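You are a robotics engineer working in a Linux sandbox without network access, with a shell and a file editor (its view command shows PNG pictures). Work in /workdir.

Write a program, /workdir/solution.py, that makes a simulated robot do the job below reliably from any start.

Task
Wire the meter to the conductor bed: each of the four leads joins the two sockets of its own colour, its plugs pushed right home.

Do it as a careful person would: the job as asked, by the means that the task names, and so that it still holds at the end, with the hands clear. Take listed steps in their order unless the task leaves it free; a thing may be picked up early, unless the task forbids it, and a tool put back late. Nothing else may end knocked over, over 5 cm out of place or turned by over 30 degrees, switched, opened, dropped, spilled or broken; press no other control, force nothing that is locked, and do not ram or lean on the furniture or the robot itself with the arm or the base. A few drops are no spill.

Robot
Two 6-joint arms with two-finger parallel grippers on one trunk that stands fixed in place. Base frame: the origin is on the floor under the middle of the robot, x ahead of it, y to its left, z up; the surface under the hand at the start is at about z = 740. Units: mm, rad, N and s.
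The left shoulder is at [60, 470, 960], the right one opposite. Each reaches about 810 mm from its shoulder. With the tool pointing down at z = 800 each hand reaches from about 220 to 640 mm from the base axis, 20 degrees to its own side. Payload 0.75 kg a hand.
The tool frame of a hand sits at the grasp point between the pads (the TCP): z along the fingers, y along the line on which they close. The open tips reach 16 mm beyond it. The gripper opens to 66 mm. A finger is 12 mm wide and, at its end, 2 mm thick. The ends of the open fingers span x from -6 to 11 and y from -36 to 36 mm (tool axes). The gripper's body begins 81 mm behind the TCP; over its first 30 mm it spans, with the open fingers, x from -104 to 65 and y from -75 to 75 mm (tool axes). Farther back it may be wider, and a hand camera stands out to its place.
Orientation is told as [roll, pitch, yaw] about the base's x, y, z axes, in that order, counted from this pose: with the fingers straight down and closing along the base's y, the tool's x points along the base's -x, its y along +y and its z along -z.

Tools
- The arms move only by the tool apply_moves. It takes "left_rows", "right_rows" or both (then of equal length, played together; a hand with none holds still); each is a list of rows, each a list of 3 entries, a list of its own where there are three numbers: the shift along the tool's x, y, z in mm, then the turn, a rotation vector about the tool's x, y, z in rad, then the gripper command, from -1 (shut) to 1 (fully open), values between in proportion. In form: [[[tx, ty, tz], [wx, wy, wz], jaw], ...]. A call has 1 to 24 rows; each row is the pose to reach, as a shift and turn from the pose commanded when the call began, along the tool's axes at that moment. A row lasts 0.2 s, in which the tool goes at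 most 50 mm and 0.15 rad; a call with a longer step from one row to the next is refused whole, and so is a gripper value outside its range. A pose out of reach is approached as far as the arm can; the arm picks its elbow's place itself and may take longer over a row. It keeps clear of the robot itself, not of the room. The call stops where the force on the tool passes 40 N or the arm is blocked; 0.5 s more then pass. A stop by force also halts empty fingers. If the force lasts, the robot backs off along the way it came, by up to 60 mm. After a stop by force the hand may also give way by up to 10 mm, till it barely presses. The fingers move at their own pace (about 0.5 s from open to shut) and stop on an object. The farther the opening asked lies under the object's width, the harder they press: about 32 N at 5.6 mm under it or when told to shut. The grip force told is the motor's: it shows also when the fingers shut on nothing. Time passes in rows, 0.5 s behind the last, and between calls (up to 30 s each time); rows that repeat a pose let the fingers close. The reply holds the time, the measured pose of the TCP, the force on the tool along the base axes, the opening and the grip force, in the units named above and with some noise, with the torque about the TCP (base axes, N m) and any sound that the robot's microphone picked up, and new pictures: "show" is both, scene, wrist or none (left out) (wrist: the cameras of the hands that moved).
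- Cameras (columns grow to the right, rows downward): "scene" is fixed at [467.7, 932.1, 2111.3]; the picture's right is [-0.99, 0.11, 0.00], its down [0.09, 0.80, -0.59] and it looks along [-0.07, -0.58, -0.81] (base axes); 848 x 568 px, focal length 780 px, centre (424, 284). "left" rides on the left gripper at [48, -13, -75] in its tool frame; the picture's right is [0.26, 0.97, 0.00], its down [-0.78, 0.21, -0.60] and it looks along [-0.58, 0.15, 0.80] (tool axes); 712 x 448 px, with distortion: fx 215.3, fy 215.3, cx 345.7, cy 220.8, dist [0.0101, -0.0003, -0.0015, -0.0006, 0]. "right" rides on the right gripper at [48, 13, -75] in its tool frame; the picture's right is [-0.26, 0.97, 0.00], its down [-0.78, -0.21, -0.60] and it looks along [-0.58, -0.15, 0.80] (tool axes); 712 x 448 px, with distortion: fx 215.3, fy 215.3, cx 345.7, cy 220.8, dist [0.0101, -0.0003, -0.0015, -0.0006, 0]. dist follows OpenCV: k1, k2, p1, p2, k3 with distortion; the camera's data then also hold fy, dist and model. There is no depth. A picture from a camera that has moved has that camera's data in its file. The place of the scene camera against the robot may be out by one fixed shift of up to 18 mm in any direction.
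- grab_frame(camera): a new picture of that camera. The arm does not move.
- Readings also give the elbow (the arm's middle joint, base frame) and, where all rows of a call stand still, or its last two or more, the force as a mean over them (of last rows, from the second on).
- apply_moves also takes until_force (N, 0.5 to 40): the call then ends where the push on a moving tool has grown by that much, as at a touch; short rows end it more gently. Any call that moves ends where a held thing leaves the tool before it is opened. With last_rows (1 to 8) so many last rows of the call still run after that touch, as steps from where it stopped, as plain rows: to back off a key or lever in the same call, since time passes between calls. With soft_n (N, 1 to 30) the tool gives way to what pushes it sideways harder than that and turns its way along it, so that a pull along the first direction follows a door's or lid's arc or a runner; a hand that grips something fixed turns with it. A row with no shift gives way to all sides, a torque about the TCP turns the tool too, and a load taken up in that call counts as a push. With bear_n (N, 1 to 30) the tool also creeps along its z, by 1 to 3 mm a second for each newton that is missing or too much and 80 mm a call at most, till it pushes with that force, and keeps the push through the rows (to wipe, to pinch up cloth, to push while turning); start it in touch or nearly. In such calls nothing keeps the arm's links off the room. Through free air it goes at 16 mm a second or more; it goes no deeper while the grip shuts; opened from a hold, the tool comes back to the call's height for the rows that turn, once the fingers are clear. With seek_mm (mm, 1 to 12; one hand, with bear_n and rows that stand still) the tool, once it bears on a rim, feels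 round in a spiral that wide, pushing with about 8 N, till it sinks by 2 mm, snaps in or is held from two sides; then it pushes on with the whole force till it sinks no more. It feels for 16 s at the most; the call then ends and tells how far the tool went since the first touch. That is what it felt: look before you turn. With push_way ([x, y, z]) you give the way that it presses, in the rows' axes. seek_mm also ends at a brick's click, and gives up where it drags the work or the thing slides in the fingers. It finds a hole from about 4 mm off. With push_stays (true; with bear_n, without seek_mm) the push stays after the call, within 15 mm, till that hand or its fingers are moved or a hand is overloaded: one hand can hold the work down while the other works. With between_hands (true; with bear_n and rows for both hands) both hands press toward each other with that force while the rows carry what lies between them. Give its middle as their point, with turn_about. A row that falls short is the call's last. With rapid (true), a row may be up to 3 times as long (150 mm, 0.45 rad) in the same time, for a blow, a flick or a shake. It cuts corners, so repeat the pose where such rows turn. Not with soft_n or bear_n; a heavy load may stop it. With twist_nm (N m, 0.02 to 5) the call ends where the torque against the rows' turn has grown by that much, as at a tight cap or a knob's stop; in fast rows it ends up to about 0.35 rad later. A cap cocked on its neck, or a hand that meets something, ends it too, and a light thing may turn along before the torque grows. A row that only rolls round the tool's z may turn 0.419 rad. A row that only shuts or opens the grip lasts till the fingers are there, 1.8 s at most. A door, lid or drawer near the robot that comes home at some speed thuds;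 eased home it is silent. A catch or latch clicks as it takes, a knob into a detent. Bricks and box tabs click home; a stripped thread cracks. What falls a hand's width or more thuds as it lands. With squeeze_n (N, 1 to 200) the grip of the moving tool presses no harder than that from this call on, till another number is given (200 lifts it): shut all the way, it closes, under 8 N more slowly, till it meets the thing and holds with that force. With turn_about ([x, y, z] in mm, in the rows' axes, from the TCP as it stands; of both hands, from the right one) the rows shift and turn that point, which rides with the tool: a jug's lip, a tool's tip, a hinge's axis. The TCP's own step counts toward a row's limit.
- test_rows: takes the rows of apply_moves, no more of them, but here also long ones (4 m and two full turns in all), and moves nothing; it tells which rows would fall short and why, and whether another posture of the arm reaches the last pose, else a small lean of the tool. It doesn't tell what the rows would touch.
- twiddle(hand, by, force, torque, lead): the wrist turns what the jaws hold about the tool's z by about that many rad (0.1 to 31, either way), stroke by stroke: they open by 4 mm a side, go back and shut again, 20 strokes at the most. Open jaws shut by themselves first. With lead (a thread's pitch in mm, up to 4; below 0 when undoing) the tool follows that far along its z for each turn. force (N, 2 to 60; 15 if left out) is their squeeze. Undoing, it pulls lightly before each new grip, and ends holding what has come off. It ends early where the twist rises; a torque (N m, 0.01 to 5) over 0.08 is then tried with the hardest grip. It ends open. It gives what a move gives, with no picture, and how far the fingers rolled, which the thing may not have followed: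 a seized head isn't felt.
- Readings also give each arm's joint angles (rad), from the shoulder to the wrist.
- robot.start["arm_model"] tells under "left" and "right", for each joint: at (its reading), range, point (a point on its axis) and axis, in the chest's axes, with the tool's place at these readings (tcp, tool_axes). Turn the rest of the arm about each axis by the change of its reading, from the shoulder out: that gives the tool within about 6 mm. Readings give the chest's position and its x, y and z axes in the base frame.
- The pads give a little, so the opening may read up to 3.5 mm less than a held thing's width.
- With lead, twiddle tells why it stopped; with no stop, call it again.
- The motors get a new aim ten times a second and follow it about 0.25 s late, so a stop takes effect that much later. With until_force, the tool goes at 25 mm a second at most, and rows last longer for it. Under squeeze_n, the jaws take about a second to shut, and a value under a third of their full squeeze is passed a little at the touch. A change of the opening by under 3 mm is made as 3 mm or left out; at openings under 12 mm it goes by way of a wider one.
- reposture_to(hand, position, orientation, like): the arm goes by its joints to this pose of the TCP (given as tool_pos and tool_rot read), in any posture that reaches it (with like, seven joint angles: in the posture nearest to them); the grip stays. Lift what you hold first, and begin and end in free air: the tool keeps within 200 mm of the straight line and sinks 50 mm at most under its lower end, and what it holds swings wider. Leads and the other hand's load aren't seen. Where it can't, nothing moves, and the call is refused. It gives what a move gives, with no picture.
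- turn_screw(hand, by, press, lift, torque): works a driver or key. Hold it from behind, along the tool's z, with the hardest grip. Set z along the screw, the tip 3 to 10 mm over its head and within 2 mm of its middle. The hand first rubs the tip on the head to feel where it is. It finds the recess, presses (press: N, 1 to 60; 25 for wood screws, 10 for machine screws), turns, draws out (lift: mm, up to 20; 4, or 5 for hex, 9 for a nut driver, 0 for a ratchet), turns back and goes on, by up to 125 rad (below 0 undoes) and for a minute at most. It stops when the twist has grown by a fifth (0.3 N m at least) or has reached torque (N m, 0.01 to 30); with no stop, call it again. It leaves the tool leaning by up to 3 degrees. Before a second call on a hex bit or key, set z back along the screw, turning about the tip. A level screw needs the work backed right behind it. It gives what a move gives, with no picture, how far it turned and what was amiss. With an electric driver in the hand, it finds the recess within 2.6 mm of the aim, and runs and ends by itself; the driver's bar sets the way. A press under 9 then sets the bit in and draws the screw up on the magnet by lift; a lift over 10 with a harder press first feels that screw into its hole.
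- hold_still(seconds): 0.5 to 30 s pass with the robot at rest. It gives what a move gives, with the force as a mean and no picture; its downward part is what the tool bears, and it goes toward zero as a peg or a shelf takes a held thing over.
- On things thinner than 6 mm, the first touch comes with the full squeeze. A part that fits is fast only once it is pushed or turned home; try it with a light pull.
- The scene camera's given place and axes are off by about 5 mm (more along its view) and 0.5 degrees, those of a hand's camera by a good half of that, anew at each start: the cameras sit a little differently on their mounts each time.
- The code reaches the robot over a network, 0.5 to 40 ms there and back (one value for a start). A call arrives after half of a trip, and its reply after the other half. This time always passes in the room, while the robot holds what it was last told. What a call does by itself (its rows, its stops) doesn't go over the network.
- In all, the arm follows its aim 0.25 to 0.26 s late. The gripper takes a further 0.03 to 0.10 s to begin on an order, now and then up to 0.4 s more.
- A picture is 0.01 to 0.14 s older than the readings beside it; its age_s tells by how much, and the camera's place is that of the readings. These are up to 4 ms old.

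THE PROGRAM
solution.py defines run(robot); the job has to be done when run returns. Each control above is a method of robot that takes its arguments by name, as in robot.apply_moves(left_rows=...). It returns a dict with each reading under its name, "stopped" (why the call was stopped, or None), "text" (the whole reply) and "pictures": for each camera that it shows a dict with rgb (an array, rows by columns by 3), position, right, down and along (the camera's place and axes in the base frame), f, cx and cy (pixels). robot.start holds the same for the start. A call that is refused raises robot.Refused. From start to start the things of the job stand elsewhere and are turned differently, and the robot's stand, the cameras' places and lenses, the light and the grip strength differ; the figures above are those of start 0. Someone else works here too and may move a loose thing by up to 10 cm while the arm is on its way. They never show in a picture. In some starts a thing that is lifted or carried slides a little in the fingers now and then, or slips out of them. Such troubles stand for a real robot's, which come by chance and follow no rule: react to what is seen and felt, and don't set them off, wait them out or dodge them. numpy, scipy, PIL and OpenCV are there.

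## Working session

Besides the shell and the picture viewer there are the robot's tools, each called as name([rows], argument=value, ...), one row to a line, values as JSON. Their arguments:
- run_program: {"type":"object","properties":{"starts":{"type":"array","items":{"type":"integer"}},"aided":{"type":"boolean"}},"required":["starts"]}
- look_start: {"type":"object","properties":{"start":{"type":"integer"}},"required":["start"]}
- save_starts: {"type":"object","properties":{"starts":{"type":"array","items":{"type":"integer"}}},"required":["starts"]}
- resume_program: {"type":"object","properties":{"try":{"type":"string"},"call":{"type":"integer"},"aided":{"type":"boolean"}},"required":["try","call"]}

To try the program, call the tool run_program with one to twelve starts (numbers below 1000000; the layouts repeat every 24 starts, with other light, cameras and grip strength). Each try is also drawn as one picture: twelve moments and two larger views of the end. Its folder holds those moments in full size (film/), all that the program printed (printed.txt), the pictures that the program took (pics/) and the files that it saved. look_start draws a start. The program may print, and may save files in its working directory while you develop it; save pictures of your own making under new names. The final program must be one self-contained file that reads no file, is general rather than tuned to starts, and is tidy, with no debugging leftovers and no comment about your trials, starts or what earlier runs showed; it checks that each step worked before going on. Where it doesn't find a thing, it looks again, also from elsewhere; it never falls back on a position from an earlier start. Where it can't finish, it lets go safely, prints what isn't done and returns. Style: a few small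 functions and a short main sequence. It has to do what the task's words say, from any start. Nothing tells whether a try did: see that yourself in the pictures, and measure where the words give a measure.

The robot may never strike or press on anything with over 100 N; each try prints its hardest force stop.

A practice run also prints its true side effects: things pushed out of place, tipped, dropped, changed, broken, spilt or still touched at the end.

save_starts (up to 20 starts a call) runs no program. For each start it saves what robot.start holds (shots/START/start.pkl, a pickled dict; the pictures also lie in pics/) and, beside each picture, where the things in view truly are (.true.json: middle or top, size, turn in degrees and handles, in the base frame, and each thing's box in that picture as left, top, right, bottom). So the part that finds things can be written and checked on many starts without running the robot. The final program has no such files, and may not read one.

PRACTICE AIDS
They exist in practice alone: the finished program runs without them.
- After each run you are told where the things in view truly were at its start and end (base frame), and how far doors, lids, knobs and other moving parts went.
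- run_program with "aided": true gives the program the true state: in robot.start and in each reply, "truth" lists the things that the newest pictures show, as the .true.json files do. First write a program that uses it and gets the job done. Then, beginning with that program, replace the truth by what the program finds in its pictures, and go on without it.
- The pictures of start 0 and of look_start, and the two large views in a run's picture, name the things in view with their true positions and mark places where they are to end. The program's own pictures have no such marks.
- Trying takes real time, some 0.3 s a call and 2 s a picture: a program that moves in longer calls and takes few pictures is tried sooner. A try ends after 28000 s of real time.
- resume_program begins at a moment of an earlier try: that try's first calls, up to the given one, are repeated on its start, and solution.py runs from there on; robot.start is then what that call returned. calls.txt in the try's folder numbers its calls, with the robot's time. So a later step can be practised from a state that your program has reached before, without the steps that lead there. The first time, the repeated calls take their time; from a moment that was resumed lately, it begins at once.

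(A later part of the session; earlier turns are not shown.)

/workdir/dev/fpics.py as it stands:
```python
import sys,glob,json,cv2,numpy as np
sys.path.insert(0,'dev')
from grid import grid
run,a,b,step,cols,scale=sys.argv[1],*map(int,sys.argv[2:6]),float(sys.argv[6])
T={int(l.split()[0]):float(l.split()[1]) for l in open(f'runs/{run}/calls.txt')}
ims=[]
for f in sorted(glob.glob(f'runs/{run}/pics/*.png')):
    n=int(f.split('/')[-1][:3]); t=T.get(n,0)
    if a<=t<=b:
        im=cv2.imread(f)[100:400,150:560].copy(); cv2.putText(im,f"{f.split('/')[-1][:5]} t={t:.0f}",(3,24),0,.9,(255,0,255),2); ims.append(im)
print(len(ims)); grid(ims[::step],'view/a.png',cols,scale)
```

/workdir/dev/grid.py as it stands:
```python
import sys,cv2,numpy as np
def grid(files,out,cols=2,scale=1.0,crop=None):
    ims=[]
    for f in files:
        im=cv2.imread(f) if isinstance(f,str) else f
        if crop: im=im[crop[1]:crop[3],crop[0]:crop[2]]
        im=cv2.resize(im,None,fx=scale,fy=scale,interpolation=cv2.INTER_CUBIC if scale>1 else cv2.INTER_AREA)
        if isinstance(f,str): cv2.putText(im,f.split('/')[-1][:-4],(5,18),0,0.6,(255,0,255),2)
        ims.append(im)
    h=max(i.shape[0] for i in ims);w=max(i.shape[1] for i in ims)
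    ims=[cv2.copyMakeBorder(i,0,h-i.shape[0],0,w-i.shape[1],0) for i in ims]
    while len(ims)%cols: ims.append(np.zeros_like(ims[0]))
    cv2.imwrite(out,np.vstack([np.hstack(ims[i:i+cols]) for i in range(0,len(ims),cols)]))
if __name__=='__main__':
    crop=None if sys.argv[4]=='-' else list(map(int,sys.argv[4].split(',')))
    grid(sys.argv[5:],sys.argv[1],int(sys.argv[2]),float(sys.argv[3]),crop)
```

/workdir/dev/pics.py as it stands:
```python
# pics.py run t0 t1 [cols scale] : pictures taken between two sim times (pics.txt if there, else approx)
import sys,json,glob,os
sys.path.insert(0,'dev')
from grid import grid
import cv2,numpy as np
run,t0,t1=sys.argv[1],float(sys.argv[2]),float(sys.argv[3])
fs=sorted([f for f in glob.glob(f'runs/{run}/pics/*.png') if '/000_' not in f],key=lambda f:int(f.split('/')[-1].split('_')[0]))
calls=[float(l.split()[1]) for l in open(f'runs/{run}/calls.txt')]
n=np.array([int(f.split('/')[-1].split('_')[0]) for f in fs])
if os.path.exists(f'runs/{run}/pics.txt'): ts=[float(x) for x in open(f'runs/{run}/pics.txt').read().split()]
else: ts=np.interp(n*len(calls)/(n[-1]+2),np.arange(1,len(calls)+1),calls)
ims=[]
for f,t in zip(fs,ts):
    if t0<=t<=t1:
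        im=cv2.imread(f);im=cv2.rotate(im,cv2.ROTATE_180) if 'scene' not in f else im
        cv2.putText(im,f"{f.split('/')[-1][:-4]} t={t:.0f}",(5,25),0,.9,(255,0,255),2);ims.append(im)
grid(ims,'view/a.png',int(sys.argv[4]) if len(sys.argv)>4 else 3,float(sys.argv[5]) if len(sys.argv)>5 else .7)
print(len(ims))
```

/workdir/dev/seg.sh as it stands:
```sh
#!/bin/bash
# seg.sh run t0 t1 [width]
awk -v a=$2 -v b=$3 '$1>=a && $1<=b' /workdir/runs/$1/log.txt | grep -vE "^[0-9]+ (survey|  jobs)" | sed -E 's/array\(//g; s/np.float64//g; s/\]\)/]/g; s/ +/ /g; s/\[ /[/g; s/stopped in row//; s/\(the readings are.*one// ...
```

View /workdir/view/a.png

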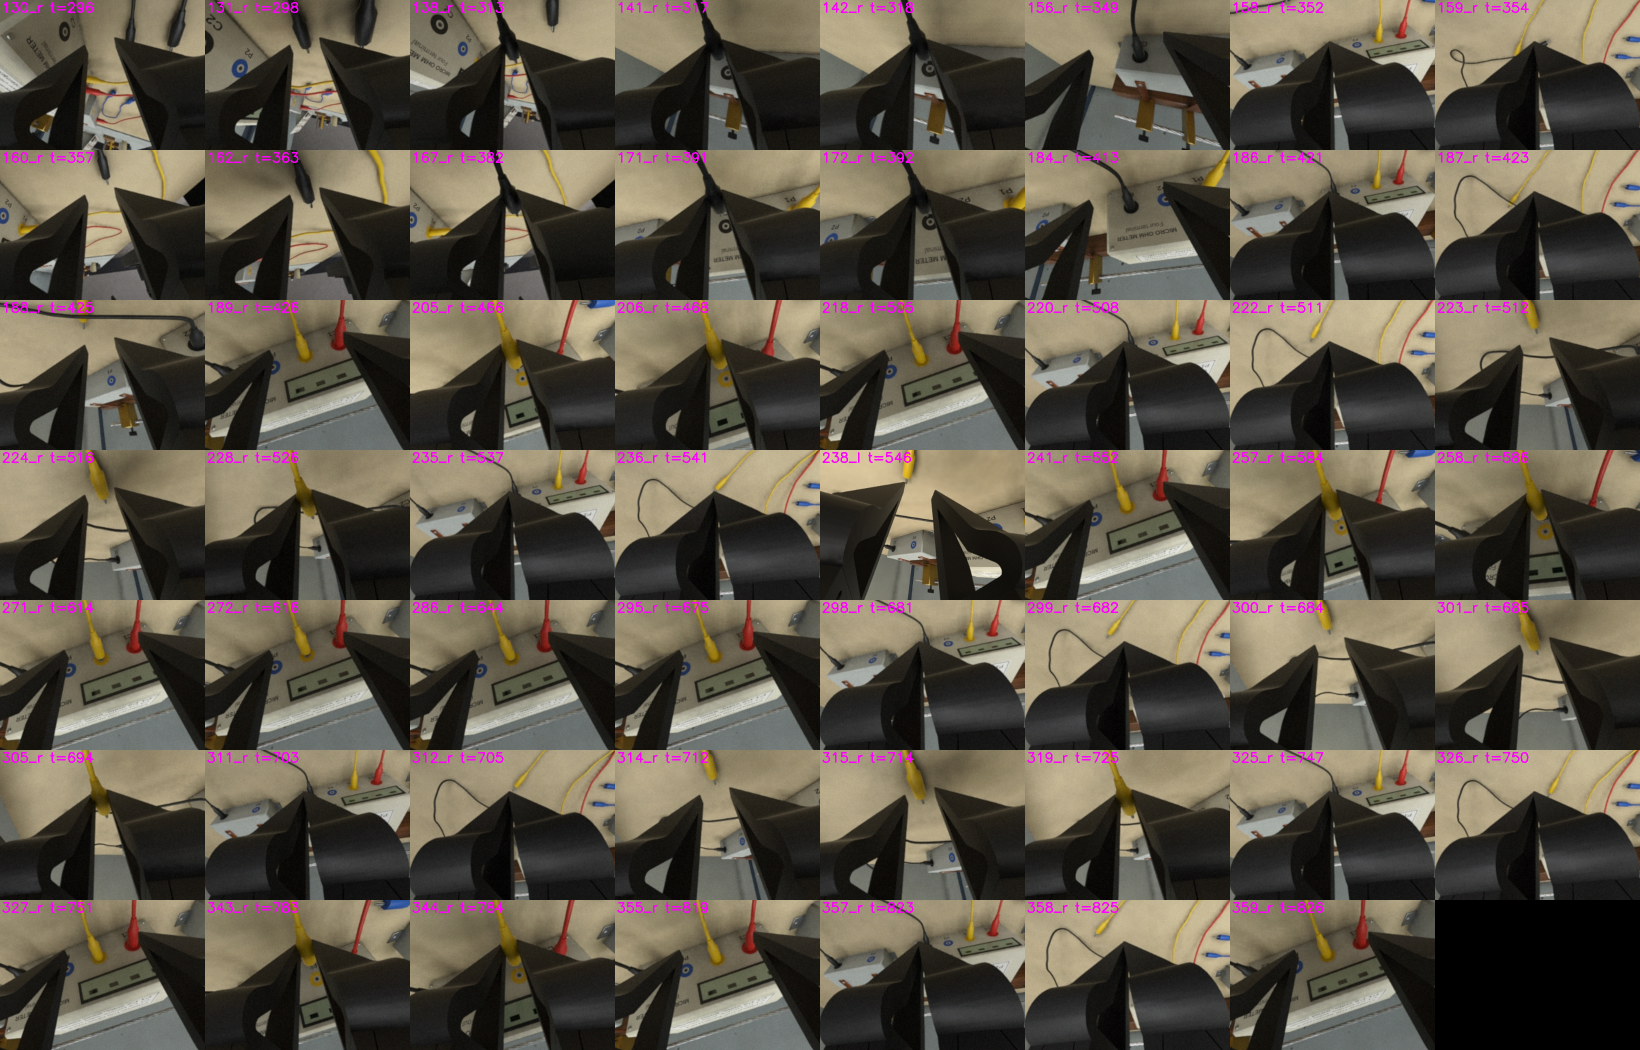

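```bash
cd /workdir; dev/seg.sh 051_start142 353 437 210; dev/seg.sh 051_start142 734 775 210; python3 dev/pics.py 051_start142 362 410 4 0.55
```

```text
353 STATE [('blu', 419, 104, 746), ('blu', 470, 85, 746), ('red', 517, 25, 782), ('red', 517, 280, 782), ('bla', 517, -125, 782), ('bla', 517, -380, 782), ('yel', 517, -25, 782), ('yel', 386, -205, 746)]
353 JOB right yellow [415.25 -207.98 746.2 ] -> None
359 again 60 [([393.06, -204.64, 747.17], -46, [1. , 0.96, 0.42, 1.32])] ([386.0, -205.0, 746.0], 90, -144.0)
359 grip 0.0 [22. 0.] room 60 0.41
360 again 24 [([390.77, -203.3 , 747.75], -46, [0.96, 0.99, 0.3 , 1.3 ])] ([386.0, -205.0, 746.0], 90, -144.0)
362 down 2.5 [0.24 -1.57 -0.27] [0.1, 0.2, 10.2]
364 shut [0.84 -0.47 -0.57] 11.7 24.8
366 held [13.65 0.72 1.39 0.01 0. 0.96 0.84] 11.7 0.0
366 lay down [330. -30. 746.2]
380 STATE [('blu', 419, 104, 746), ('blu', 470, 85, 746), ('red', 517, 25, 782), ('red', 517, 280, 782), ('bla', 517, -125, 782), ('bla', 517, -380, 782), ('yel', 517, -25, 782), ('yel', 378, -127, 746)]
380 JOB right yellow [392.03 -131.29 746.2 ] -> None
386 again 60 [([385.09, -127.05, 747.33], -51, [1. , 0.95, 0. , 1.32])] ([378.0, -127.0, 746.0], 90, -145.0)
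386 grip 0.0 [22. 0.] room 54 0.0
388 again 24 [([382.6 , -126.42, 747.5 ], -51, [0.98, 0.94, 0. , 1.29])] ([378.0, -127.0, 746.0], 90, -145.0)
390 down 2.49 [0.86 -0.54 -0.1 ] [-0.5, 0.1, 9.1]
391 shut [1.26 0.46 -0.4 ] 11.4 24.8
394 held [14.46 0.5 1.39 -0.03 -0. 0.92 0.83] 11.4 0.0
394 lay down [330. -30. 746.2]
408 STATE [('blu', 419, 104, 746), ('blu', 470, 85, 746), ('red', 517, 25, 782), ('red', 517, 280, 782), ('bla', 517, -125, 782), ('bla', 517, -380, 782), ('yel', 517, -25, 782), ('yel', 373, -132, 746)]
408 JOB right yellow [386.13 -136.74 746.2 ] -> None
414 again 60 [([379.44, -132.16, 747.81], -55, [1. , 0.99, 0. , 1.3 ])] ([373.0, -132.0, 746.0], 90, -152.0)
414 grip 0.0 [22. 0.] room 60 0.0
416 again 24 [([377.12, -131.58, 747.99], -55, [0.98, 0.99, 0. , 1.29])] ([373.0, -132.0, 746.0], 90, -152.0)
418 down 2.49 [0.78 -0.28 -0.58] [0.9, 0.8, 7.1]
419 shut [0.98 0.12 -0.88] 11.7 24.9
422 held [14.27 0.54 0.56 -0.04 -0.02 0.92 0.85] 11.7 0.0
422 lay down [330. -30. 746.2]
436 STATE [('blu', 419, 104, 746), ('blu', 470, 85, 746), ('red', 517, 25, 782), ('red', 517, 280, 782), ('bla', 517, -125, 782), ('bla', 517, -380, 782), ('yel', 517, -25, 782), ('yel', 374, -132, 746)]
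436 JOB left blue [479.1 80.45 746.2 ] -> None
734 STATE [('blu', 517, -280, 782), ('blu', 517, -75, 782), ('red', 517, 25, 782), ('red', 517, 280, 782), ('bla', 517, -125, 782), ('bla', 517, -380, 782), ('yel', 517, -25, 782), ('yel', 343, -167, 750)]
734 JOB right yellow [352.61 -171.02 746.2 ] -> None
738 again 60 [([347.14, -166.5 , 751.28], -57, [1. , 0.95, 0.5 , 1.34])] ([343.0, -167.0, 750.0], 96, 65.0)
738 grip 0.0 [22. 0.] room 59 0.5
740 again 24 [([345.67, -165.74, 751.75], -58, [0.98, 0.93, 0.46, 1.27])] ([343.0, -167.0, 750.0], 96, 65.0)
742 down 2.49 [0.46 0.19 -1.2 ] [-5.7, -10.1, 7.7]
743 shut [0.36 0.69 -1.1 ] 11.7 25.1
746 held [16.4 0.37 1.84 -0.05 -0.02 1. 0.84] 11.7 0.0
746 lay down [290. -20. 746.2]
761 STATE [('blu', 517, -280, 782), ('blu', 517, -75, 782), ('red', 517, 25, 782), ('red', 517, 280, 782), ('bla', 517, -125, 782), ('bla', 517, -380, 782), ('yel', 517, -25, 782), ('yel', 322, -140, 746)]
761 JOB left yellow [330. -144.22 746.2 ] -> [521.48 166.83 785.21]
769 again 60 [([324.32, -159.23, 747.17], -61, [1. , 0.87, 0.18, 1.2 ])] ([322.0, -140.0, 746.0], 90, 90.0)
769 grip 10.0 [22. -10.] room 51 0.17
771 again 24 [([323.16, -155.71, 745.46], -61, [1. , 0.94, 0.42, 1.27])] ([322.0, -140.0, 746.0], 90, 90.0)
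773 down 0.41 [1.35 -0.42 1.64] [3.7, -5.4, 7.8]
774 shut [1.95 -0.22 0.94] 12.0 24.4
10
```

View /workdir/view/a.png

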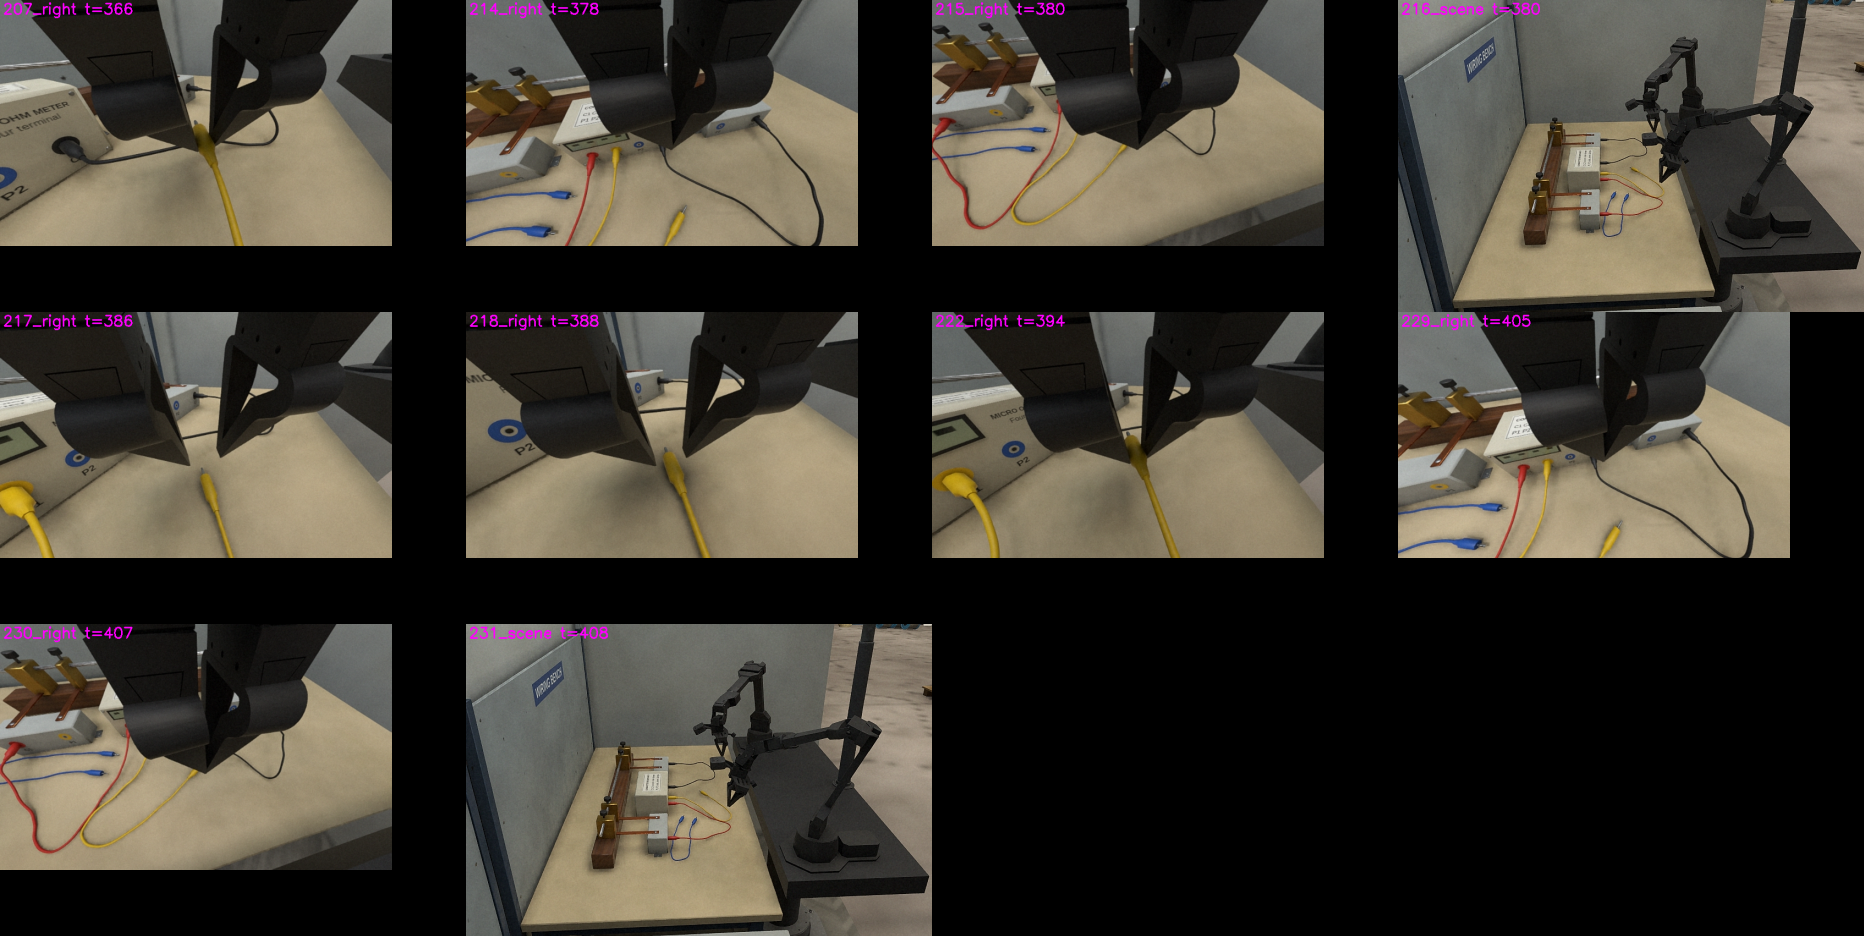

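```bash
cd /workdir; python3 dev/fpics.py 053_start262 850 1600 1 10 0.4
```

```text
93
```

View /workdir/view/a.png

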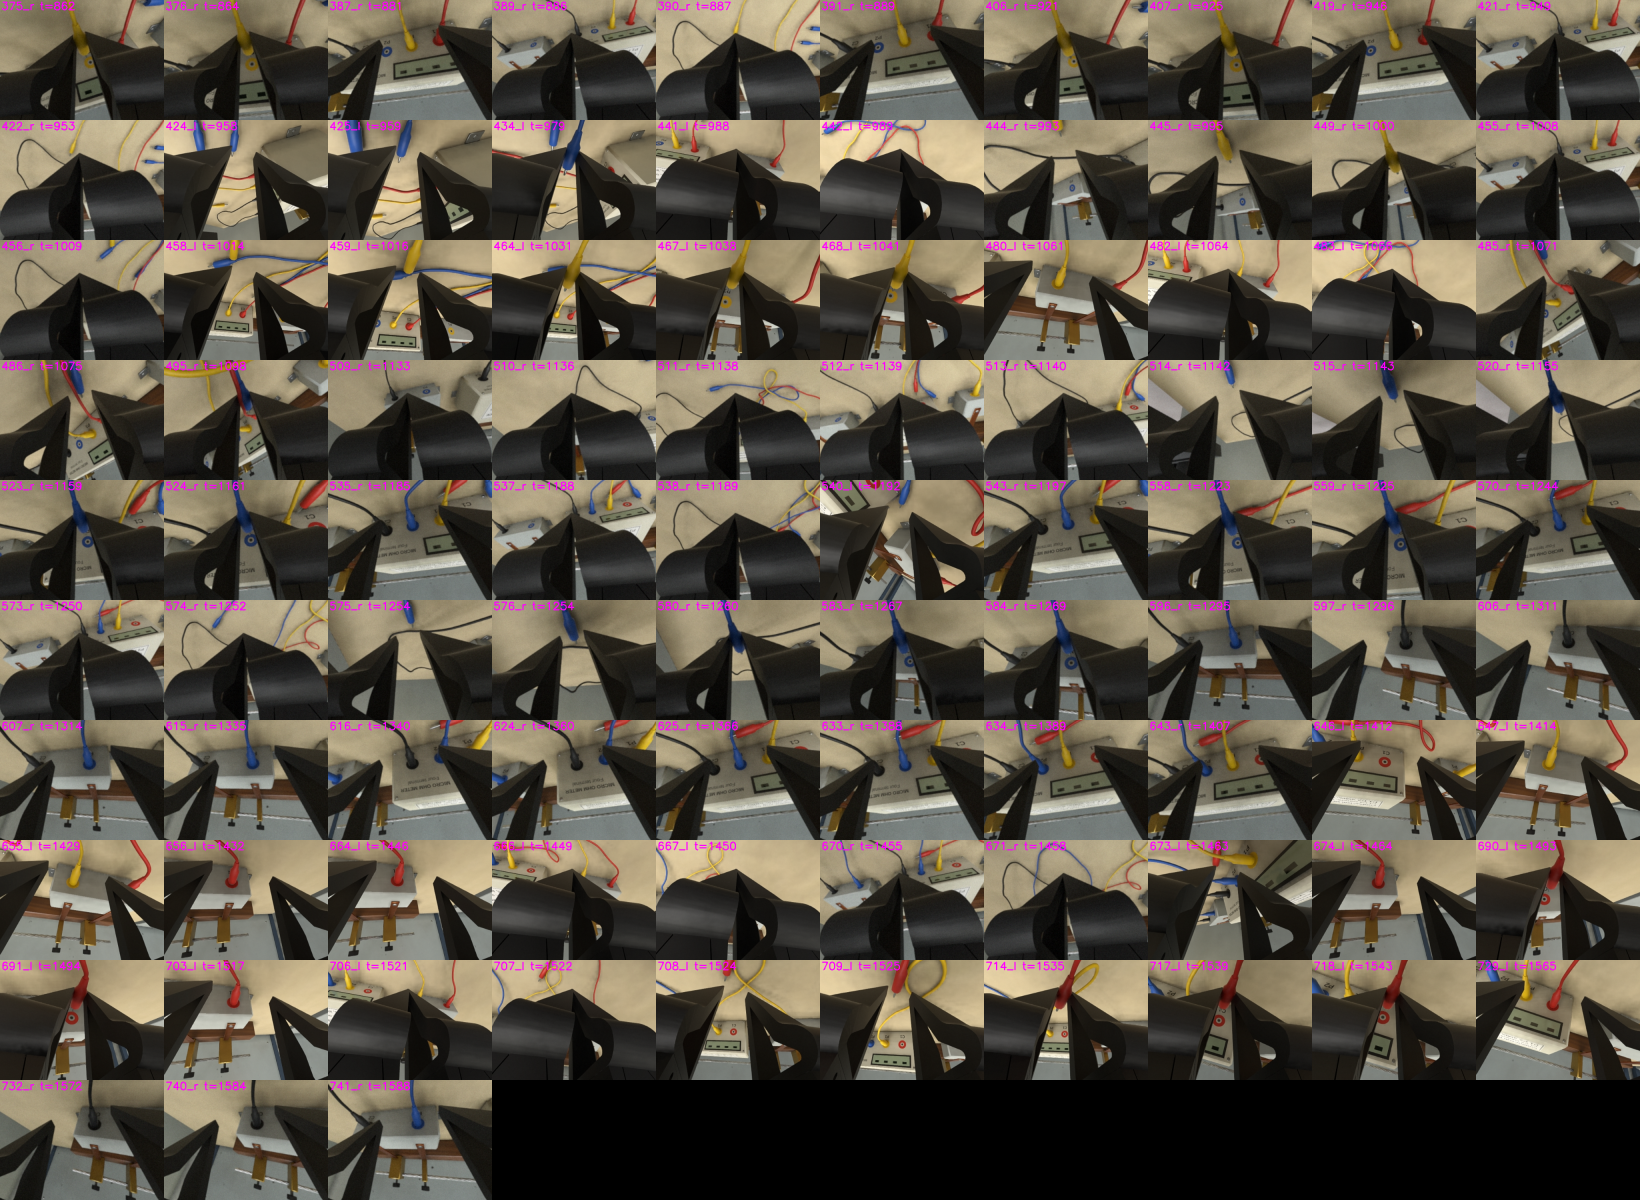

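```bash
cd /workdir && cmp solution.py dev/solution_053.py && echo same && wc -l solution.py && sed -n 1,480p solution.py
```

```text
same
1312 solution.py
"""Wire the meter to the conductor bed: every lead joins the two sockets of its own colour.

Sockets and plugs are found with the hand cameras by fitting their outlines. A plug is taken from the
table, lined up with its socket as seen between the fingers, eased in, pressed home and checked.
"""
from contextlib import contextmanager, suppress
from dataclasses import dataclass

import cv2
import numpy as np
from scipy import ndimage
from scipy.optimize import least_squares
from scipy.spatial.transform import Rotation

COLOURS = ("blue", "black", "red", "yellow")
UP = np.array([0.0, 0.0, 1.0])
DOWN = np.diag([-1.0, 1.0, -1.0])
TABLE = 740.0
PLATE_X, PLATE_Z = 180.0, 830.0  # front and top of the robot's own base plate
CASE_HEIGHT, LOOP_HEIGHT = 105.0, 130.0  # how high the meter and the loops of the cords may stand

# Plug: pin length, and radius against the distance behind its shoulder. Socket: the coloured ring's radii.
PIN, BARREL = 16.0, 6.2
PROFILE = ([0.0, 29.0, 32.0, 43.0], [BARREL, BARREL, 4.1, 2.6])
RING_OUTER, RING_INNER = 11.1, 5.05
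CORD, HANG = 2.0, 530.0  # a cord's radius, and how far a lead hangs down from the hand

# One finger in tool axes, y counted from its pad: corners of its hull, and the edges that its camera sees.
FINGER = np.array([(-1.5, 0, 16), (7.5, 0, 16), (7.5, 2, 16), (-17.7, 4.8, -24), (17, 18, -24), (-30, 7.5, -48),
                   (27, 5.5, -46), (25, 26, -46), (-30, 36, -60), (20, 26, -66), (-30, 7, -80)])
FINGER_EDGES = np.array([[(-17.7, 4.8, -24), (-1.5, 0, 16)], [(0, 0, 16), (6, 0, 16)],
                         [(7.4, 4.3, 16), (11.1, 13.8, -4)]])
PALM = np.array([(-35, 75, -81), (35, 75, -81), (-104, 30, -81), (65, 30, -81)])

# The grip: the fingers lean towards the pin, so that their knuckles stay clear of the socket's panel.
LEAN = np.radians(22)
GRIP = np.array([0.9, 0.0, 11.8])
BEHIND, TIGHT = 17.0, 4.0  # how far behind its shoulder a plug is gripped, and the least room that the hand needs
THICK, AJAR, OPEN, WIDE = 12.6, 17.0, 26.0, 66.0  # openings; from the first on, more than a plug is in the grip

# The six moving joints: their places in the readings, their friction (rad) and their give (rad per N mm).
JOINTS = [0, 1, 3, 4, 5, 6]
FRICTION = np.array([2.0, 15.0, 8.0, 3.0, 4.5, 4.0]) / 1000
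GIVE = 1 / np.array([80e3, 280e3, 350e3, 90e3, 110e3, 100e3])
SWING = 9200.0  # the most torque asked of the first joint; with more the arm counts as blocked


class Setback(Exception):
    """A step did not work out."""


class Hemmed(Setback):
    """The plug that comes with this lies where it cannot be gripped cleanly."""


@dataclass(eq=False)
class Thing:
    """A plug (at its shoulder, way of its pin) or a socket (at its mouth, way into it)."""
    colour: str
    at: np.ndarray
    way: np.ndarray
    score: float = 1.0  # how well its picture matches
    crowded: float = 0.0
    gap: float = None  # of a socket: how far its plug seems to stand out; None while it is empty
    snapped: bool = False
    home: bool = False


# ---------------------------------------------------------------- geometry

def unit(v):
    return v / np.linalg.norm(v, axis=-1, keepdims=True)


def turn(v):
    return Rotation.from_rotvec(v).as_matrix()


def turn_of(R):
    return Rotation.from_matrix(R).as_rotvec()


def heading(yaw, pitch=0.0):
    return np.array([np.cos(yaw) * np.cos(pitch), np.sin(yaw) * np.cos(pitch), np.sin(pitch)])


def angles(way):
    return np.arctan2(way[1], way[0]), np.arcsin(way[2])


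def lattice(*ranges):
    return np.stack(np.meshgrid(*ranges, indexing="ij"), -1).reshape(-1, len(ranges)).astype(float)


def around(size, step):
    return np.arange(-(size // step), size // step + 1) * step


def hand_axes(yaw, lean=0.0, roll=0.0):
    """Tool axes for a level pin of this yaw: the fingers lean towards the pin and are rolled about it."""
    return Rotation.from_euler("yxz", [-lean, roll, yaw]).as_matrix() @ DOWN


def pin_way(lean):
    return np.array([-np.cos(lean), 0.0, np.sin(lean)])


def both_sides(points):
    return np.r_[points, points * [1, -1, 1]]


def lookup(image, uv):
    return ndimage.map_coordinates(image, [uv[..., 1], uv[..., 0]], float, order=1)


# ---------------------------------------------------------------- pictures

class View:
    """A hand camera's picture with its place, its colours and the part that the fingers leave free."""

    def __init__(self, picture, p, R, width, offset, skew):
        self.p, self.R, self.width = p, R, width
        self.eye = p + (picture["position"] - p) @ skew - R @ offset
        self.axes = Rotation.from_matrix([picture[k] for k in ("right", "down", "along")]).as_matrix() @ skew
        self.focal = np.array([picture["f"], picture.get("fy", picture["f"])])
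        self.centre = np.array([picture["cx"], picture["cy"]])
        self.dist = picture.get("dist", np.zeros(5))
        self.rgb = np.asarray(picture["rgb"])
        free = np.ones(self.rgb.shape[:2], np.uint8)
        for finger in np.split(both_sides(FINGER + [0, width / 2, 0]), 2):
            cv2.fillConvexPoly(free, cv2.convexHull(self.project(p + finger @ R.T).round().astype(np.int32)), 0)
        self.free = cv2.erode(free, np.ones((5, 5)), borderValue=0)
        self.white = self.table_colour()
        self.mask = {colour: np.int8((200 * mask - 100) * self.free) for colour, mask in self.masks().items()}

    def table_colour(self):
        uv = self.project(lattice(np.arange(230, 500, 4), around(500, 4), [TABLE]))
        uv = uv[lookup(self.free, uv) > 0.5].astype(int)
        seen = self.rgb[uv[:, 1], uv[:, 0]] if len(uv) > 20 else self.rgb[self.free > 0]
        return np.median(seen[seen.sum(1) >= 0.75 * np.percentile(seen.sum(1), 95)], 0) + 1e-3

    def tones(self):
        """Red, green and blue against the table's colour."""
        return np.array([self.rgb[..., k] / white for k, white in enumerate(self.white)], np.float32)

    def tint(self, colour):
        """An image that is high where the colour is."""
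        red, green, blue = self.tones()
        if colour == "black":
            return -np.minimum(np.max([red, green, 0.7 * blue], 0), 0.7)
        return {"blue": blue - 1.3 * red, "red": red - green, "yellow": green - blue}[colour]

    def masks(self):
        red, green, blue = tones = self.tones()
        scale = 0.35 * np.maximum(tones.max(0), 0.3)
        masks = {colour: np.clip(self.tint(colour) / scale - 0.65, 0, 1) for colour in COLOURS if colour != "black"}
        light = np.max([red, green, 0.7 * blue], 0)
        shade = light / cv2.morphologyEx(light + 0.01, cv2.MORPH_CLOSE, np.ones((55, 55)))
        return masks | {"black": np.clip((0.68 - shade) / 0.25, 0, 1) * (1 - np.max(list(masks.values()), 0))}

    def project(self, points):
        ahead = (points - self.eye) @ self.axes.T
        x, y = np.moveaxis(np.clip(ahead[..., :2] / np.maximum(ahead[..., 2:], 1e-3), -4, 4), -1, 0)
        r = np.minimum(x * x + y * y, 9)
        k1, k2, p1, p2, k3 = self.dist
        gain = 1 + r * (k1 + r * (k2 + r * k3))
        return np.stack([x * gain + 2 * p1 * x * y + p2 * (r + 2 * x * x),
                         y * gain + 2 * p2 * x * y + p1 * (r + 2 * y * y)], -1) * self.focal + self.centre

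    def shows(self, colour, points):
        """Per point: 0.5 where the colour shows, -0.5 where it does not, 0 where the point is hidden."""
        return lookup(self.mask[colour], self.project(points)) / 200

    def match(self, colour, inside, outside):
        return self.shows(colour, inside).mean(-1) - self.shows(colour, outside).mean(-1)


def find_edges(image, uv, along, reach):
    """Where the image falls most steeply across an outline: the places, the normals and the steepness."""
    normal = along[:, ::-1] * [-1, 1]
    steps = around(reach + 3, 0.25)
    line = uv[:, None] + steps[:, None] * normal[:, None]
    cut = sum(lookup(image, line + k * along[:, None]) for k in (-1, 0, 1)) / 3
    fall = -4 * ndimage.gaussian_filter1d(cut, 3, axis=1, order=1)
    best = np.argmax(fall[:, 12:-12], 1) + 12
    before, peak, after = (fall[np.arange(len(uv)), best + k] for k in (-1, 0, 1))
    shift = steps[best] + 0.125 * np.clip((before - after) / np.minimum(before - 2 * peak + after, -1e-6), -2, 2)
    return uv + shift[:, None] * normal, normal, peak


def fit(view, image, outline, start, spread, reaches, prior=None, masked=True):
    """Adjust the parameters of an outline to the picture; gives them and the share of the outline that fits."""
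    x = np.array(start, float)
    prior = x.copy() if prior is None else prior
    for reach in reaches:
        points, ways = outline(x)
        uv = view.project(points)
        along = unit(view.project(points + 0.1 * ways) - uv + 1e-9)
        found, normal, steep = find_edges(image, uv, along, reach)
        seen = (np.minimum(lookup(view.free, found), lookup(view.free, uv)) > 0.9) | (not masked)
        if seen.sum() < 8:
            return x, 0.0
        used = seen & (steep > max(0.015, 0.25 * np.percentile(steep[seen], 80)))

        def misses(x):
            return ((view.project(outline(x)[0]) - found) * normal).sum(1)[used]

        def residuals(x):
            miss = misses(x)
            return np.r_[miss / (1 + (5 * miss / reach) ** 2) ** 0.25, 0.4 * (x - prior) / spread]

        x = least_squares(residuals, x, x_scale=spread, max_nfev=12).x
    return x, (abs(misses(x)) < 0.8).sum() / max(seen.sum(), 0.5 * len(seen))


def finger_outline(view, offset):
    first, last = FINGER_EDGES[:, 0], FINGER_EDGES[:, 1]
    points = np.linspace(first, last, 11)[1:-1].reshape(-1, 3) + [0, view.width / 2, 0]
    ways = np.tile(unit(last - first), (9, 1))
    return view.p + (both_sides(points) + offset) @ view.R.T, np.r_[-ways, ways * [1, -1, 1]] @ view.R.T


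def plug_outline(eye, at, way):
    """Points and directions of a plug's silhouette: the rim of its shoulder, then its sides from there on."""
    side = unit(np.cross(way, eye - at))
    front = np.cross(side, way)
    ahead = (eye - at) @ way
    arc = np.radians(np.linspace(-50, 50, 9))[:, None]
    rim = at + BARREL * (np.sin(arc) * side - np.sign(ahead) * np.cos(arc) * front)
    rim_ways = np.sin(arc) * front + np.sign(ahead) * np.cos(arc) * side
    back = np.repeat(np.r_[np.linspace(2.5, 27.5, 12), 29.8, 31, np.linspace(34, 41, 5)], 2)[:, None]
    sign = np.resize([-1, 1], back.shape)
    radius = np.interp(back, *PROFILE)
    slope = (radius - np.interp(back + 0.1, *PROFILE)) / 0.1
    cos = np.clip((radius + slope * (ahead + back)) / ((eye - at) @ front), -0.95, 0.95)
    out = cos * front + sign * np.sqrt(1 - cos ** 2) * side
    return np.r_[rim, at - back * way + radius * out], np.r_[rim_ways, sign * (way + slope * out)]


def circle(at, way, radius, degrees):
    side = unit(np.cross(UP, way))
    arc = np.radians(degrees)[:, None]
    out = np.cos(arc) * side + np.sin(arc) * np.cross(way, side)
    return at + radius * out, np.cross(out, way)


def ring_outline(at, way, swell):
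    outer, outer_ways = circle(at, way, RING_OUTER + swell, np.arange(0, 360, 10))
    inner, inner_ways = circle(at, way, RING_INNER - swell, np.arange(0, 360, 20))
    return np.r_[outer, inner], np.r_[outer_ways, -inner_ways]


def plug_marks(view, at, way, marks):
    """Points given as (ahead of the shoulder, beside the axis), for many poses of a plug at once."""
    way = np.broadcast_to(way, at.shape)
    return at[:, None] + np.asarray(marks) @ np.stack([way, unit(np.cross(way, view.eye - at))], 1)


def plug_match(view, colour, at, way):
    inside = np.r_[lattice((-3, -10, -17, -24), (-4, 0, 4)), lattice((-33, -38, -43, -48), [0])]
    outside = np.r_[lattice((-3, -13, -23), (-10, 10)), lattice((-37, -44), (-7, 7)), lattice((9, 14, 20), (-4, 4))]
    return view.match(colour, plug_marks(view, at, way, inside), plug_marks(view, at, way, outside))


def overlaid(view, plug, height=0):
    """The share of a plug's barrel, or of the air above it, that shows the colour of another lead."""
    barrel = plug_marks(view, plug.at[None] + height * UP, plug.way, lattice(np.arange(-28, 0, 2), (-3, 0, 3)))
    return sum((view.shows(colour, barrel) > 0.1).mean() for colour in COLOURS if colour != plug.colour)


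def crowding(view, plug, radius=BARREL):
    """How much is in the way of a grip: up to 0.5 for things beside the plug, up to 1 more for a cord across it."""
    sides = np.arange(radius + 5, 18, 3)
    beside = plug_marks(view, plug.at[None], plug.way, lattice(around(12, 2) - BEHIND, np.r_[-sides, sides]))
    taken = sum((view.shows(colour, beside) > 0.1).mean() for colour in COLOURS)
    return min(0.5, 2.5 * (taken + overlaid(view, plug, 15))) + min(1, 8 * overlaid(view, plug))


def fit_lying(view, colour, middle, way):
    """Fit a plug whose barrel lies about here; gives it with a merit that also counts a cord at the right end."""
    tint = view.tint(colour)
    if colour == "black":
        tint = -0.35 * np.log(0.02 - tint)  # sets the plug off against its own shadow
    x, quality = fit(view, tint, lambda x: plug_outline(view.eye, x[:3], heading(*x[3:])),
                     [*middle + 15 * way, *angles(way)], [15, 15, 15, 0.5, 0.05], (6, 4, 2, 2))
    plug = Thing(colour, x[:3], heading(*x[3:]), score=quality)
    ends = [plug.at + np.outer(np.arange(*span), plug.way) for span in ((-54, -34, 3), (5, 28, 3))]
    return quality + 0.4 * view.match(colour, *ends), plug


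def lying_plugs(view, colour, spots):
    """The plugs of a colour that lie on the table at any of the spots."""
    spots = spots[view.shows(colour, spots[:, None] + lattice((-2.5, 2.5), (-2.5, 2.5), [0])).mean(1) > 0.2]
    ways = [heading(yaw) for yaw in np.arange(0, 2 * np.pi, np.pi / 16)]
    scores = np.array([plug_match(view, colour, spots + 15 * way, way) for way in ways])
    rays, plugs = unit(spots - view.eye), []
    while len(spots) and scores.max() > 0.65:
        w, k = np.unravel_index(scores.argmax(), scores.shape)
        offsets, distance = spots - spots[k], np.linalg.norm(spots[k] - view.eye)
        same = (abs(offsets @ ways[w]) < 25) & (abs(offsets @ np.cross(UP, ways[w])) < 8)
        fits = []
        for nearer in (0, 18, -15) if distance < 200 else [0]:
            if all(merit < 1.05 for merit, _ in fits):
                fits += [fit_lying(view, colour, spots[j] - nearer * rays[j], ways[i])
                         for i, j in ((w, k), (w - 16, np.argmax(same * scores[w - 16])))]
        merit, plug = max(fits, key=lambda found: found[0])
        if merit > 0.7 and plug.score > 0.5 and abs(plug.at[2] - spots[k, 2]) < 8 + 0.12 * distance:
            plug.score, plug.crowded = min(merit / 1.3, scores.max()), crowding(view, plug)
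            plugs.append(plug)
            axis = plug.at - np.outer(np.arange(0, 50, 4), plug.way) - view.eye
            same |= (np.linalg.norm(np.cross(rays[:, None], axis), axis=2) < 7).any(1) & (merit > 0.9)
        scores[:, same] = 0
    return plugs


def cord_pieces(view, colour, spots):
    """Straight pieces of a cord at any of the spots, each as the plug that would be gripped in the same way."""
    spots = spots - (BARREL - CORD) * UP
    spots = spots[view.shows(colour, spots) > 0]
    ways = [heading(yaw) for yaw in np.arange(0, np.pi, np.pi / 24)]
    lines = [lattice(around(15, 3), sides) for sides in ((-0.7, 0.7), (-7, -4.5), (4.5, 7))]
    shown = np.array([[view.shows(colour, plug_marks(view, spots, way, line)).mean(1) for way in ways]
                      for line in lines])
    scores, pieces = shown[0] - shown[1:].max(0), []
    while len(spots) and scores.max() > 0.52:
        w, k = np.unravel_index(scores.argmax(), scores.shape)
        for way in (ways[w], -ways[w]):
            pieces.append(Thing(colour, spots[k] + BEHIND * way + (BARREL - CORD) * UP, way))
            pieces[-1].crowded = crowding(view, pieces[-1], CORD)
        scores[:, np.linalg.norm(spots - spots[k], axis=1) < 10] = 0
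    return pieces


def find_rings(view, colour, spots, way, doubt=0.1):
    """The empty sockets of a colour at any of the spots, the clearest first."""
    marks = [circle(0, way, radius, np.arange(0, 360, step))[0] for radius, step in ((8, 30), (14.5, 30), (3.5, 90))]
    spots = spots[view.shows(colour, spots[:, None] + marks[0][::3]).max(1) > 0]
    scores = view.match(colour, spots[:, None] + marks[0], spots[:, None] + np.vstack(marks[1:]))
    while len(spots) and scores.max() > 0.35:
        best = spots[scores.argmax()]
        x, quality = fit(view, view.tint(colour), lambda x: ring_outline(x[:3], heading(*x[3:5]), x[5]),
                         [*best, *angles(way), 0], [15, 15, 15, doubt, doubt, 0.3], (4, 3, 2))
        if quality > 0.7:
            yield Thing(colour, x[:3], heading(*x[3:5]), score=quality)
        scores[np.linalg.norm(np.cross(spots - best, unit(best - view.eye)), axis=1) < 15] = 0


def held_plug(view, colour):
    """The plug between the fingers in tool axes, or None."""
    def pose(x):
        way = pin_way(LEAN + x[3]) + [0, x[4], 0]
        return GRIP + x[0] * way + [0, x[1], -x[2]], way

    def seen_pose(x):
        at, way = pose(x)
        return view.p + view.R @ at, view.R @ way

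    starts = lattice(np.arange(2, 32, 2), [0], np.arange(-4, 9, 2), np.radians(around(45, 5)), [0])
    at, way = np.array([seen_pose(x) for x in starts]).transpose(1, 0, 2)
    scores = plug_match(view, colour, at, way)
    if scores.max() < 0.45:
        return None
    usual = np.array([BEHIND, 0, 0, 0, 0])
    fits = [fit(view, view.tint(colour), lambda x: plug_outline(view.eye, *seen_pose(x)), start,
                [8, 1, 2, 0.15, 0.03], (5, 3, 2, 2), usual) for start in (usual, starts[scores.argmax()])]
    x, quality = max(fits, key=lambda found: found[1] - 0.3 * abs(found[0][3]))
    return Thing(colour, *pose(x)) if quality > 0.5 else None


def seated_plug(view, socket):
    """A socket as it shows with its plug in it, or None. A cord across its ring may be pinched, so adds to the gap."""
    def outline(x):
        way = heading(*x[3:5])
        points, ways = plug_outline(view.eye, x[:3], way)
        arc, arc_ways = circle(x[:3] + x[5] * way, way, RING_OUTER, np.arange(-10, 191, 10))
        return np.r_[points[19:], arc], np.r_[ways[19:], arc_ways]

    spots = socket.at + lattice(np.arange(-16, 9, 2), around(16, 2), around(16, 4))
    scores = plug_match(view, socket.colour, spots, socket.way)
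    if scores.max() < 0.5:
        return None
    x = spots[scores.argmax()]
    for _ in range(2):
        x, quality = max((fit(view, view.tint(socket.colour), outline, [*x[:3], *angles(socket.way), gap],
                              [15, 15, 15, 0.03, 0.02, 5], (6, 4, 2, 2)) for gap in (0, 7)), key=lambda found: found[1])
    mouth = x[:3] + x[5] * heading(*x[3:5])
    if quality < 0.75 or not -4 < x[5] < PIN or np.linalg.norm(mouth - socket.at) > 22:
        return None
    ring = view.shows(socket.colour, circle(mouth, heading(*x[3:5]), 8, np.arange(0, 360, 10))[0])
    return Thing(socket.colour, mouth, heading(x[3]), gap=x[5] + 3 * ((ring < 0).mean() > 0.05))


# ---------------------------------------------------------------- arms

class Arm:
    """One arm. Its joints sag and stick, so each is aimed beyond the angle at which it is to stop."""

    def __init__(self, robot, side):
        self.robot, self.side, self.sign = robot, side, 1 if side == "left" else -1
        model, chest = robot.start["arm_model"][side], np.array(robot.start["chest position"])
        self.zero, self.range, self.axes = (np.array(model[key])[JOINTS] for key in ("at", "range", "axis"))
        self.axes = unit(self.axes)
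        self.points = np.array(model["point"])[JOINTS] + chest
        self.tcp = np.array(model["tcp"]) + chest
        self.tool = Rotation.from_matrix(np.transpose(model["tool_axes"])).as_matrix()
        self.offset, self.skew = np.zeros(3), np.eye(3)  # how the camera's place and the hand's axes are misread
        self.snapped, self.tugs = False, []
        self.note(robot.start)
        self.aim = self.q - 0.6 * self.lag(self.q)
        self.jaw, self.gentle, self.busy, self.other = WIDE, False, False, None

    def note(self, reply):
        self.reply = reply
        self.snapped |= "snap" in str(reply.get("heard"))
        self.p = np.array(reply[self.side + "_tool_pos"], float)
        R = Rotation.from_euler("xyz", reply[self.side + "_tool_rot"]).as_matrix() @ DOWN
        self.q = self.solve(self.p, R, np.array(reply[self.side + "_joint angles"])[JOINTS])[0]
        self.R, self.width = self.skew.T @ R, reply[self.side + "_width"]

    def pose(self, q):
        """Place, axes and Jacobian of the tool."""
        R, shift, axes, points = np.eye(3), np.zeros(3), [], []
        for step, axis, point in zip(turn(self.axes * (q - self.zero)[:, None]), self.axes, self.points):
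            axes.append(R @ axis)
            points.append(R @ point + shift)
            shift, R = R @ (point - step @ point) + shift, R @ step
        p = R @ self.tcp + shift
        return p, R @ self.tool, np.c_[np.cross(axes, p - np.array(points)), 200 * np.array(axes)].T

    def solve(self, p, R, q):
        for _ in range(25):
            at, axes, J = self.pose(q)
            miss = np.r_[p - at, 200 * turn_of(R @ axes.T)]
            if np.linalg.norm(miss) < 0.01:
                break
            step = np.linalg.solve(J.T @ J + np.eye(6), J.T @ miss)
            q = np.clip(q + step * min(1, 0.3 / abs(step).max()), *self.range.T)
        return q, np.linalg.norm(miss) < 1

    def route(self, q, p, R, step, swing):
        """Joint angles on the way to a pose: turning the way round that the wrist allows, and hopping over cords."""
        ends = []
        for at, axes in (self.pose(q)[:2], (p, R)):
            lean, roll, yaw = Rotation.from_matrix(axes @ DOWN).as_euler("yxz")
            ends.append(np.r_[at, (yaw + np.pi + self.sign * 0.8) % (2 * np.pi) - np.pi - self.sign * 0.8, -lean, roll])
        change = ends[1] - ends[0]
        count = int(max(np.linalg.norm(change[:3]) / step, np.linalg.norm(change[3:]) / swing)) + 1
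        poses, route = np.linspace(*ends, count + 1), []
        gone = np.linalg.norm(poses[:, :2] - ends[0][:2], axis=1)
        if gone[-1] > 80:
            hop = np.minimum(ends[0][2] + gone, ends[1][2] + gone[::-1])
            poses[:, 2] = np.maximum(poses[:, 2], np.minimum(hop, TABLE + LOOP_HEIGHT))
        for pose in poses[1:]:
            q, reached = self.solve(pose[:3], hand_axes(*pose[3:]), q)
            route.append(q)
        return route if reached else None

    def ease(self, p, R):
        """How freely the arm moves at a pose: 0 out of reach, 55 at best."""
        route = self.route(self.zero, p, self.skew @ R, 150, 0.6)
        if route is None or abs(route[-1][:, None] - self.range).min() < 0.08:
            return 0.0
        return min(55.0, np.linalg.svd(self.pose(route[-1])[2], compute_uv=False)[-1])

    def lag(self, q, way=0.0):
        stretch = np.linalg.norm((self.pose(q)[0] - self.points[0])[:2])
        return np.array([0, 0.027 + 5e-5 * (stretch - 450), 0, 0, 0, 0]) - way * FRICTION

    def send(self, aims, show="none", **options):
        """Play joint aims as rows, with the other arm out of the way; tells whether they ran to their end."""
        if self.other.busy:
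            self.other.park()
        self.busy, fine = True, [self.aim]
        for aim in aims:
            (p0, R0, _), (p, R, _) = self.pose(fine[-1]), self.pose(aim)
            size = max(np.linalg.norm(p - p0) / 40, 8 * np.linalg.norm(turn_of(R0.T @ R)),
                       4 * abs(aim - fine[-1]).max())
            fine += list(np.linspace(fine[-1], aim, int(size) + 2)[1:])
        for first in range(1, len(fine), 24):
            p0, R0, _ = self.pose(self.aim)
```

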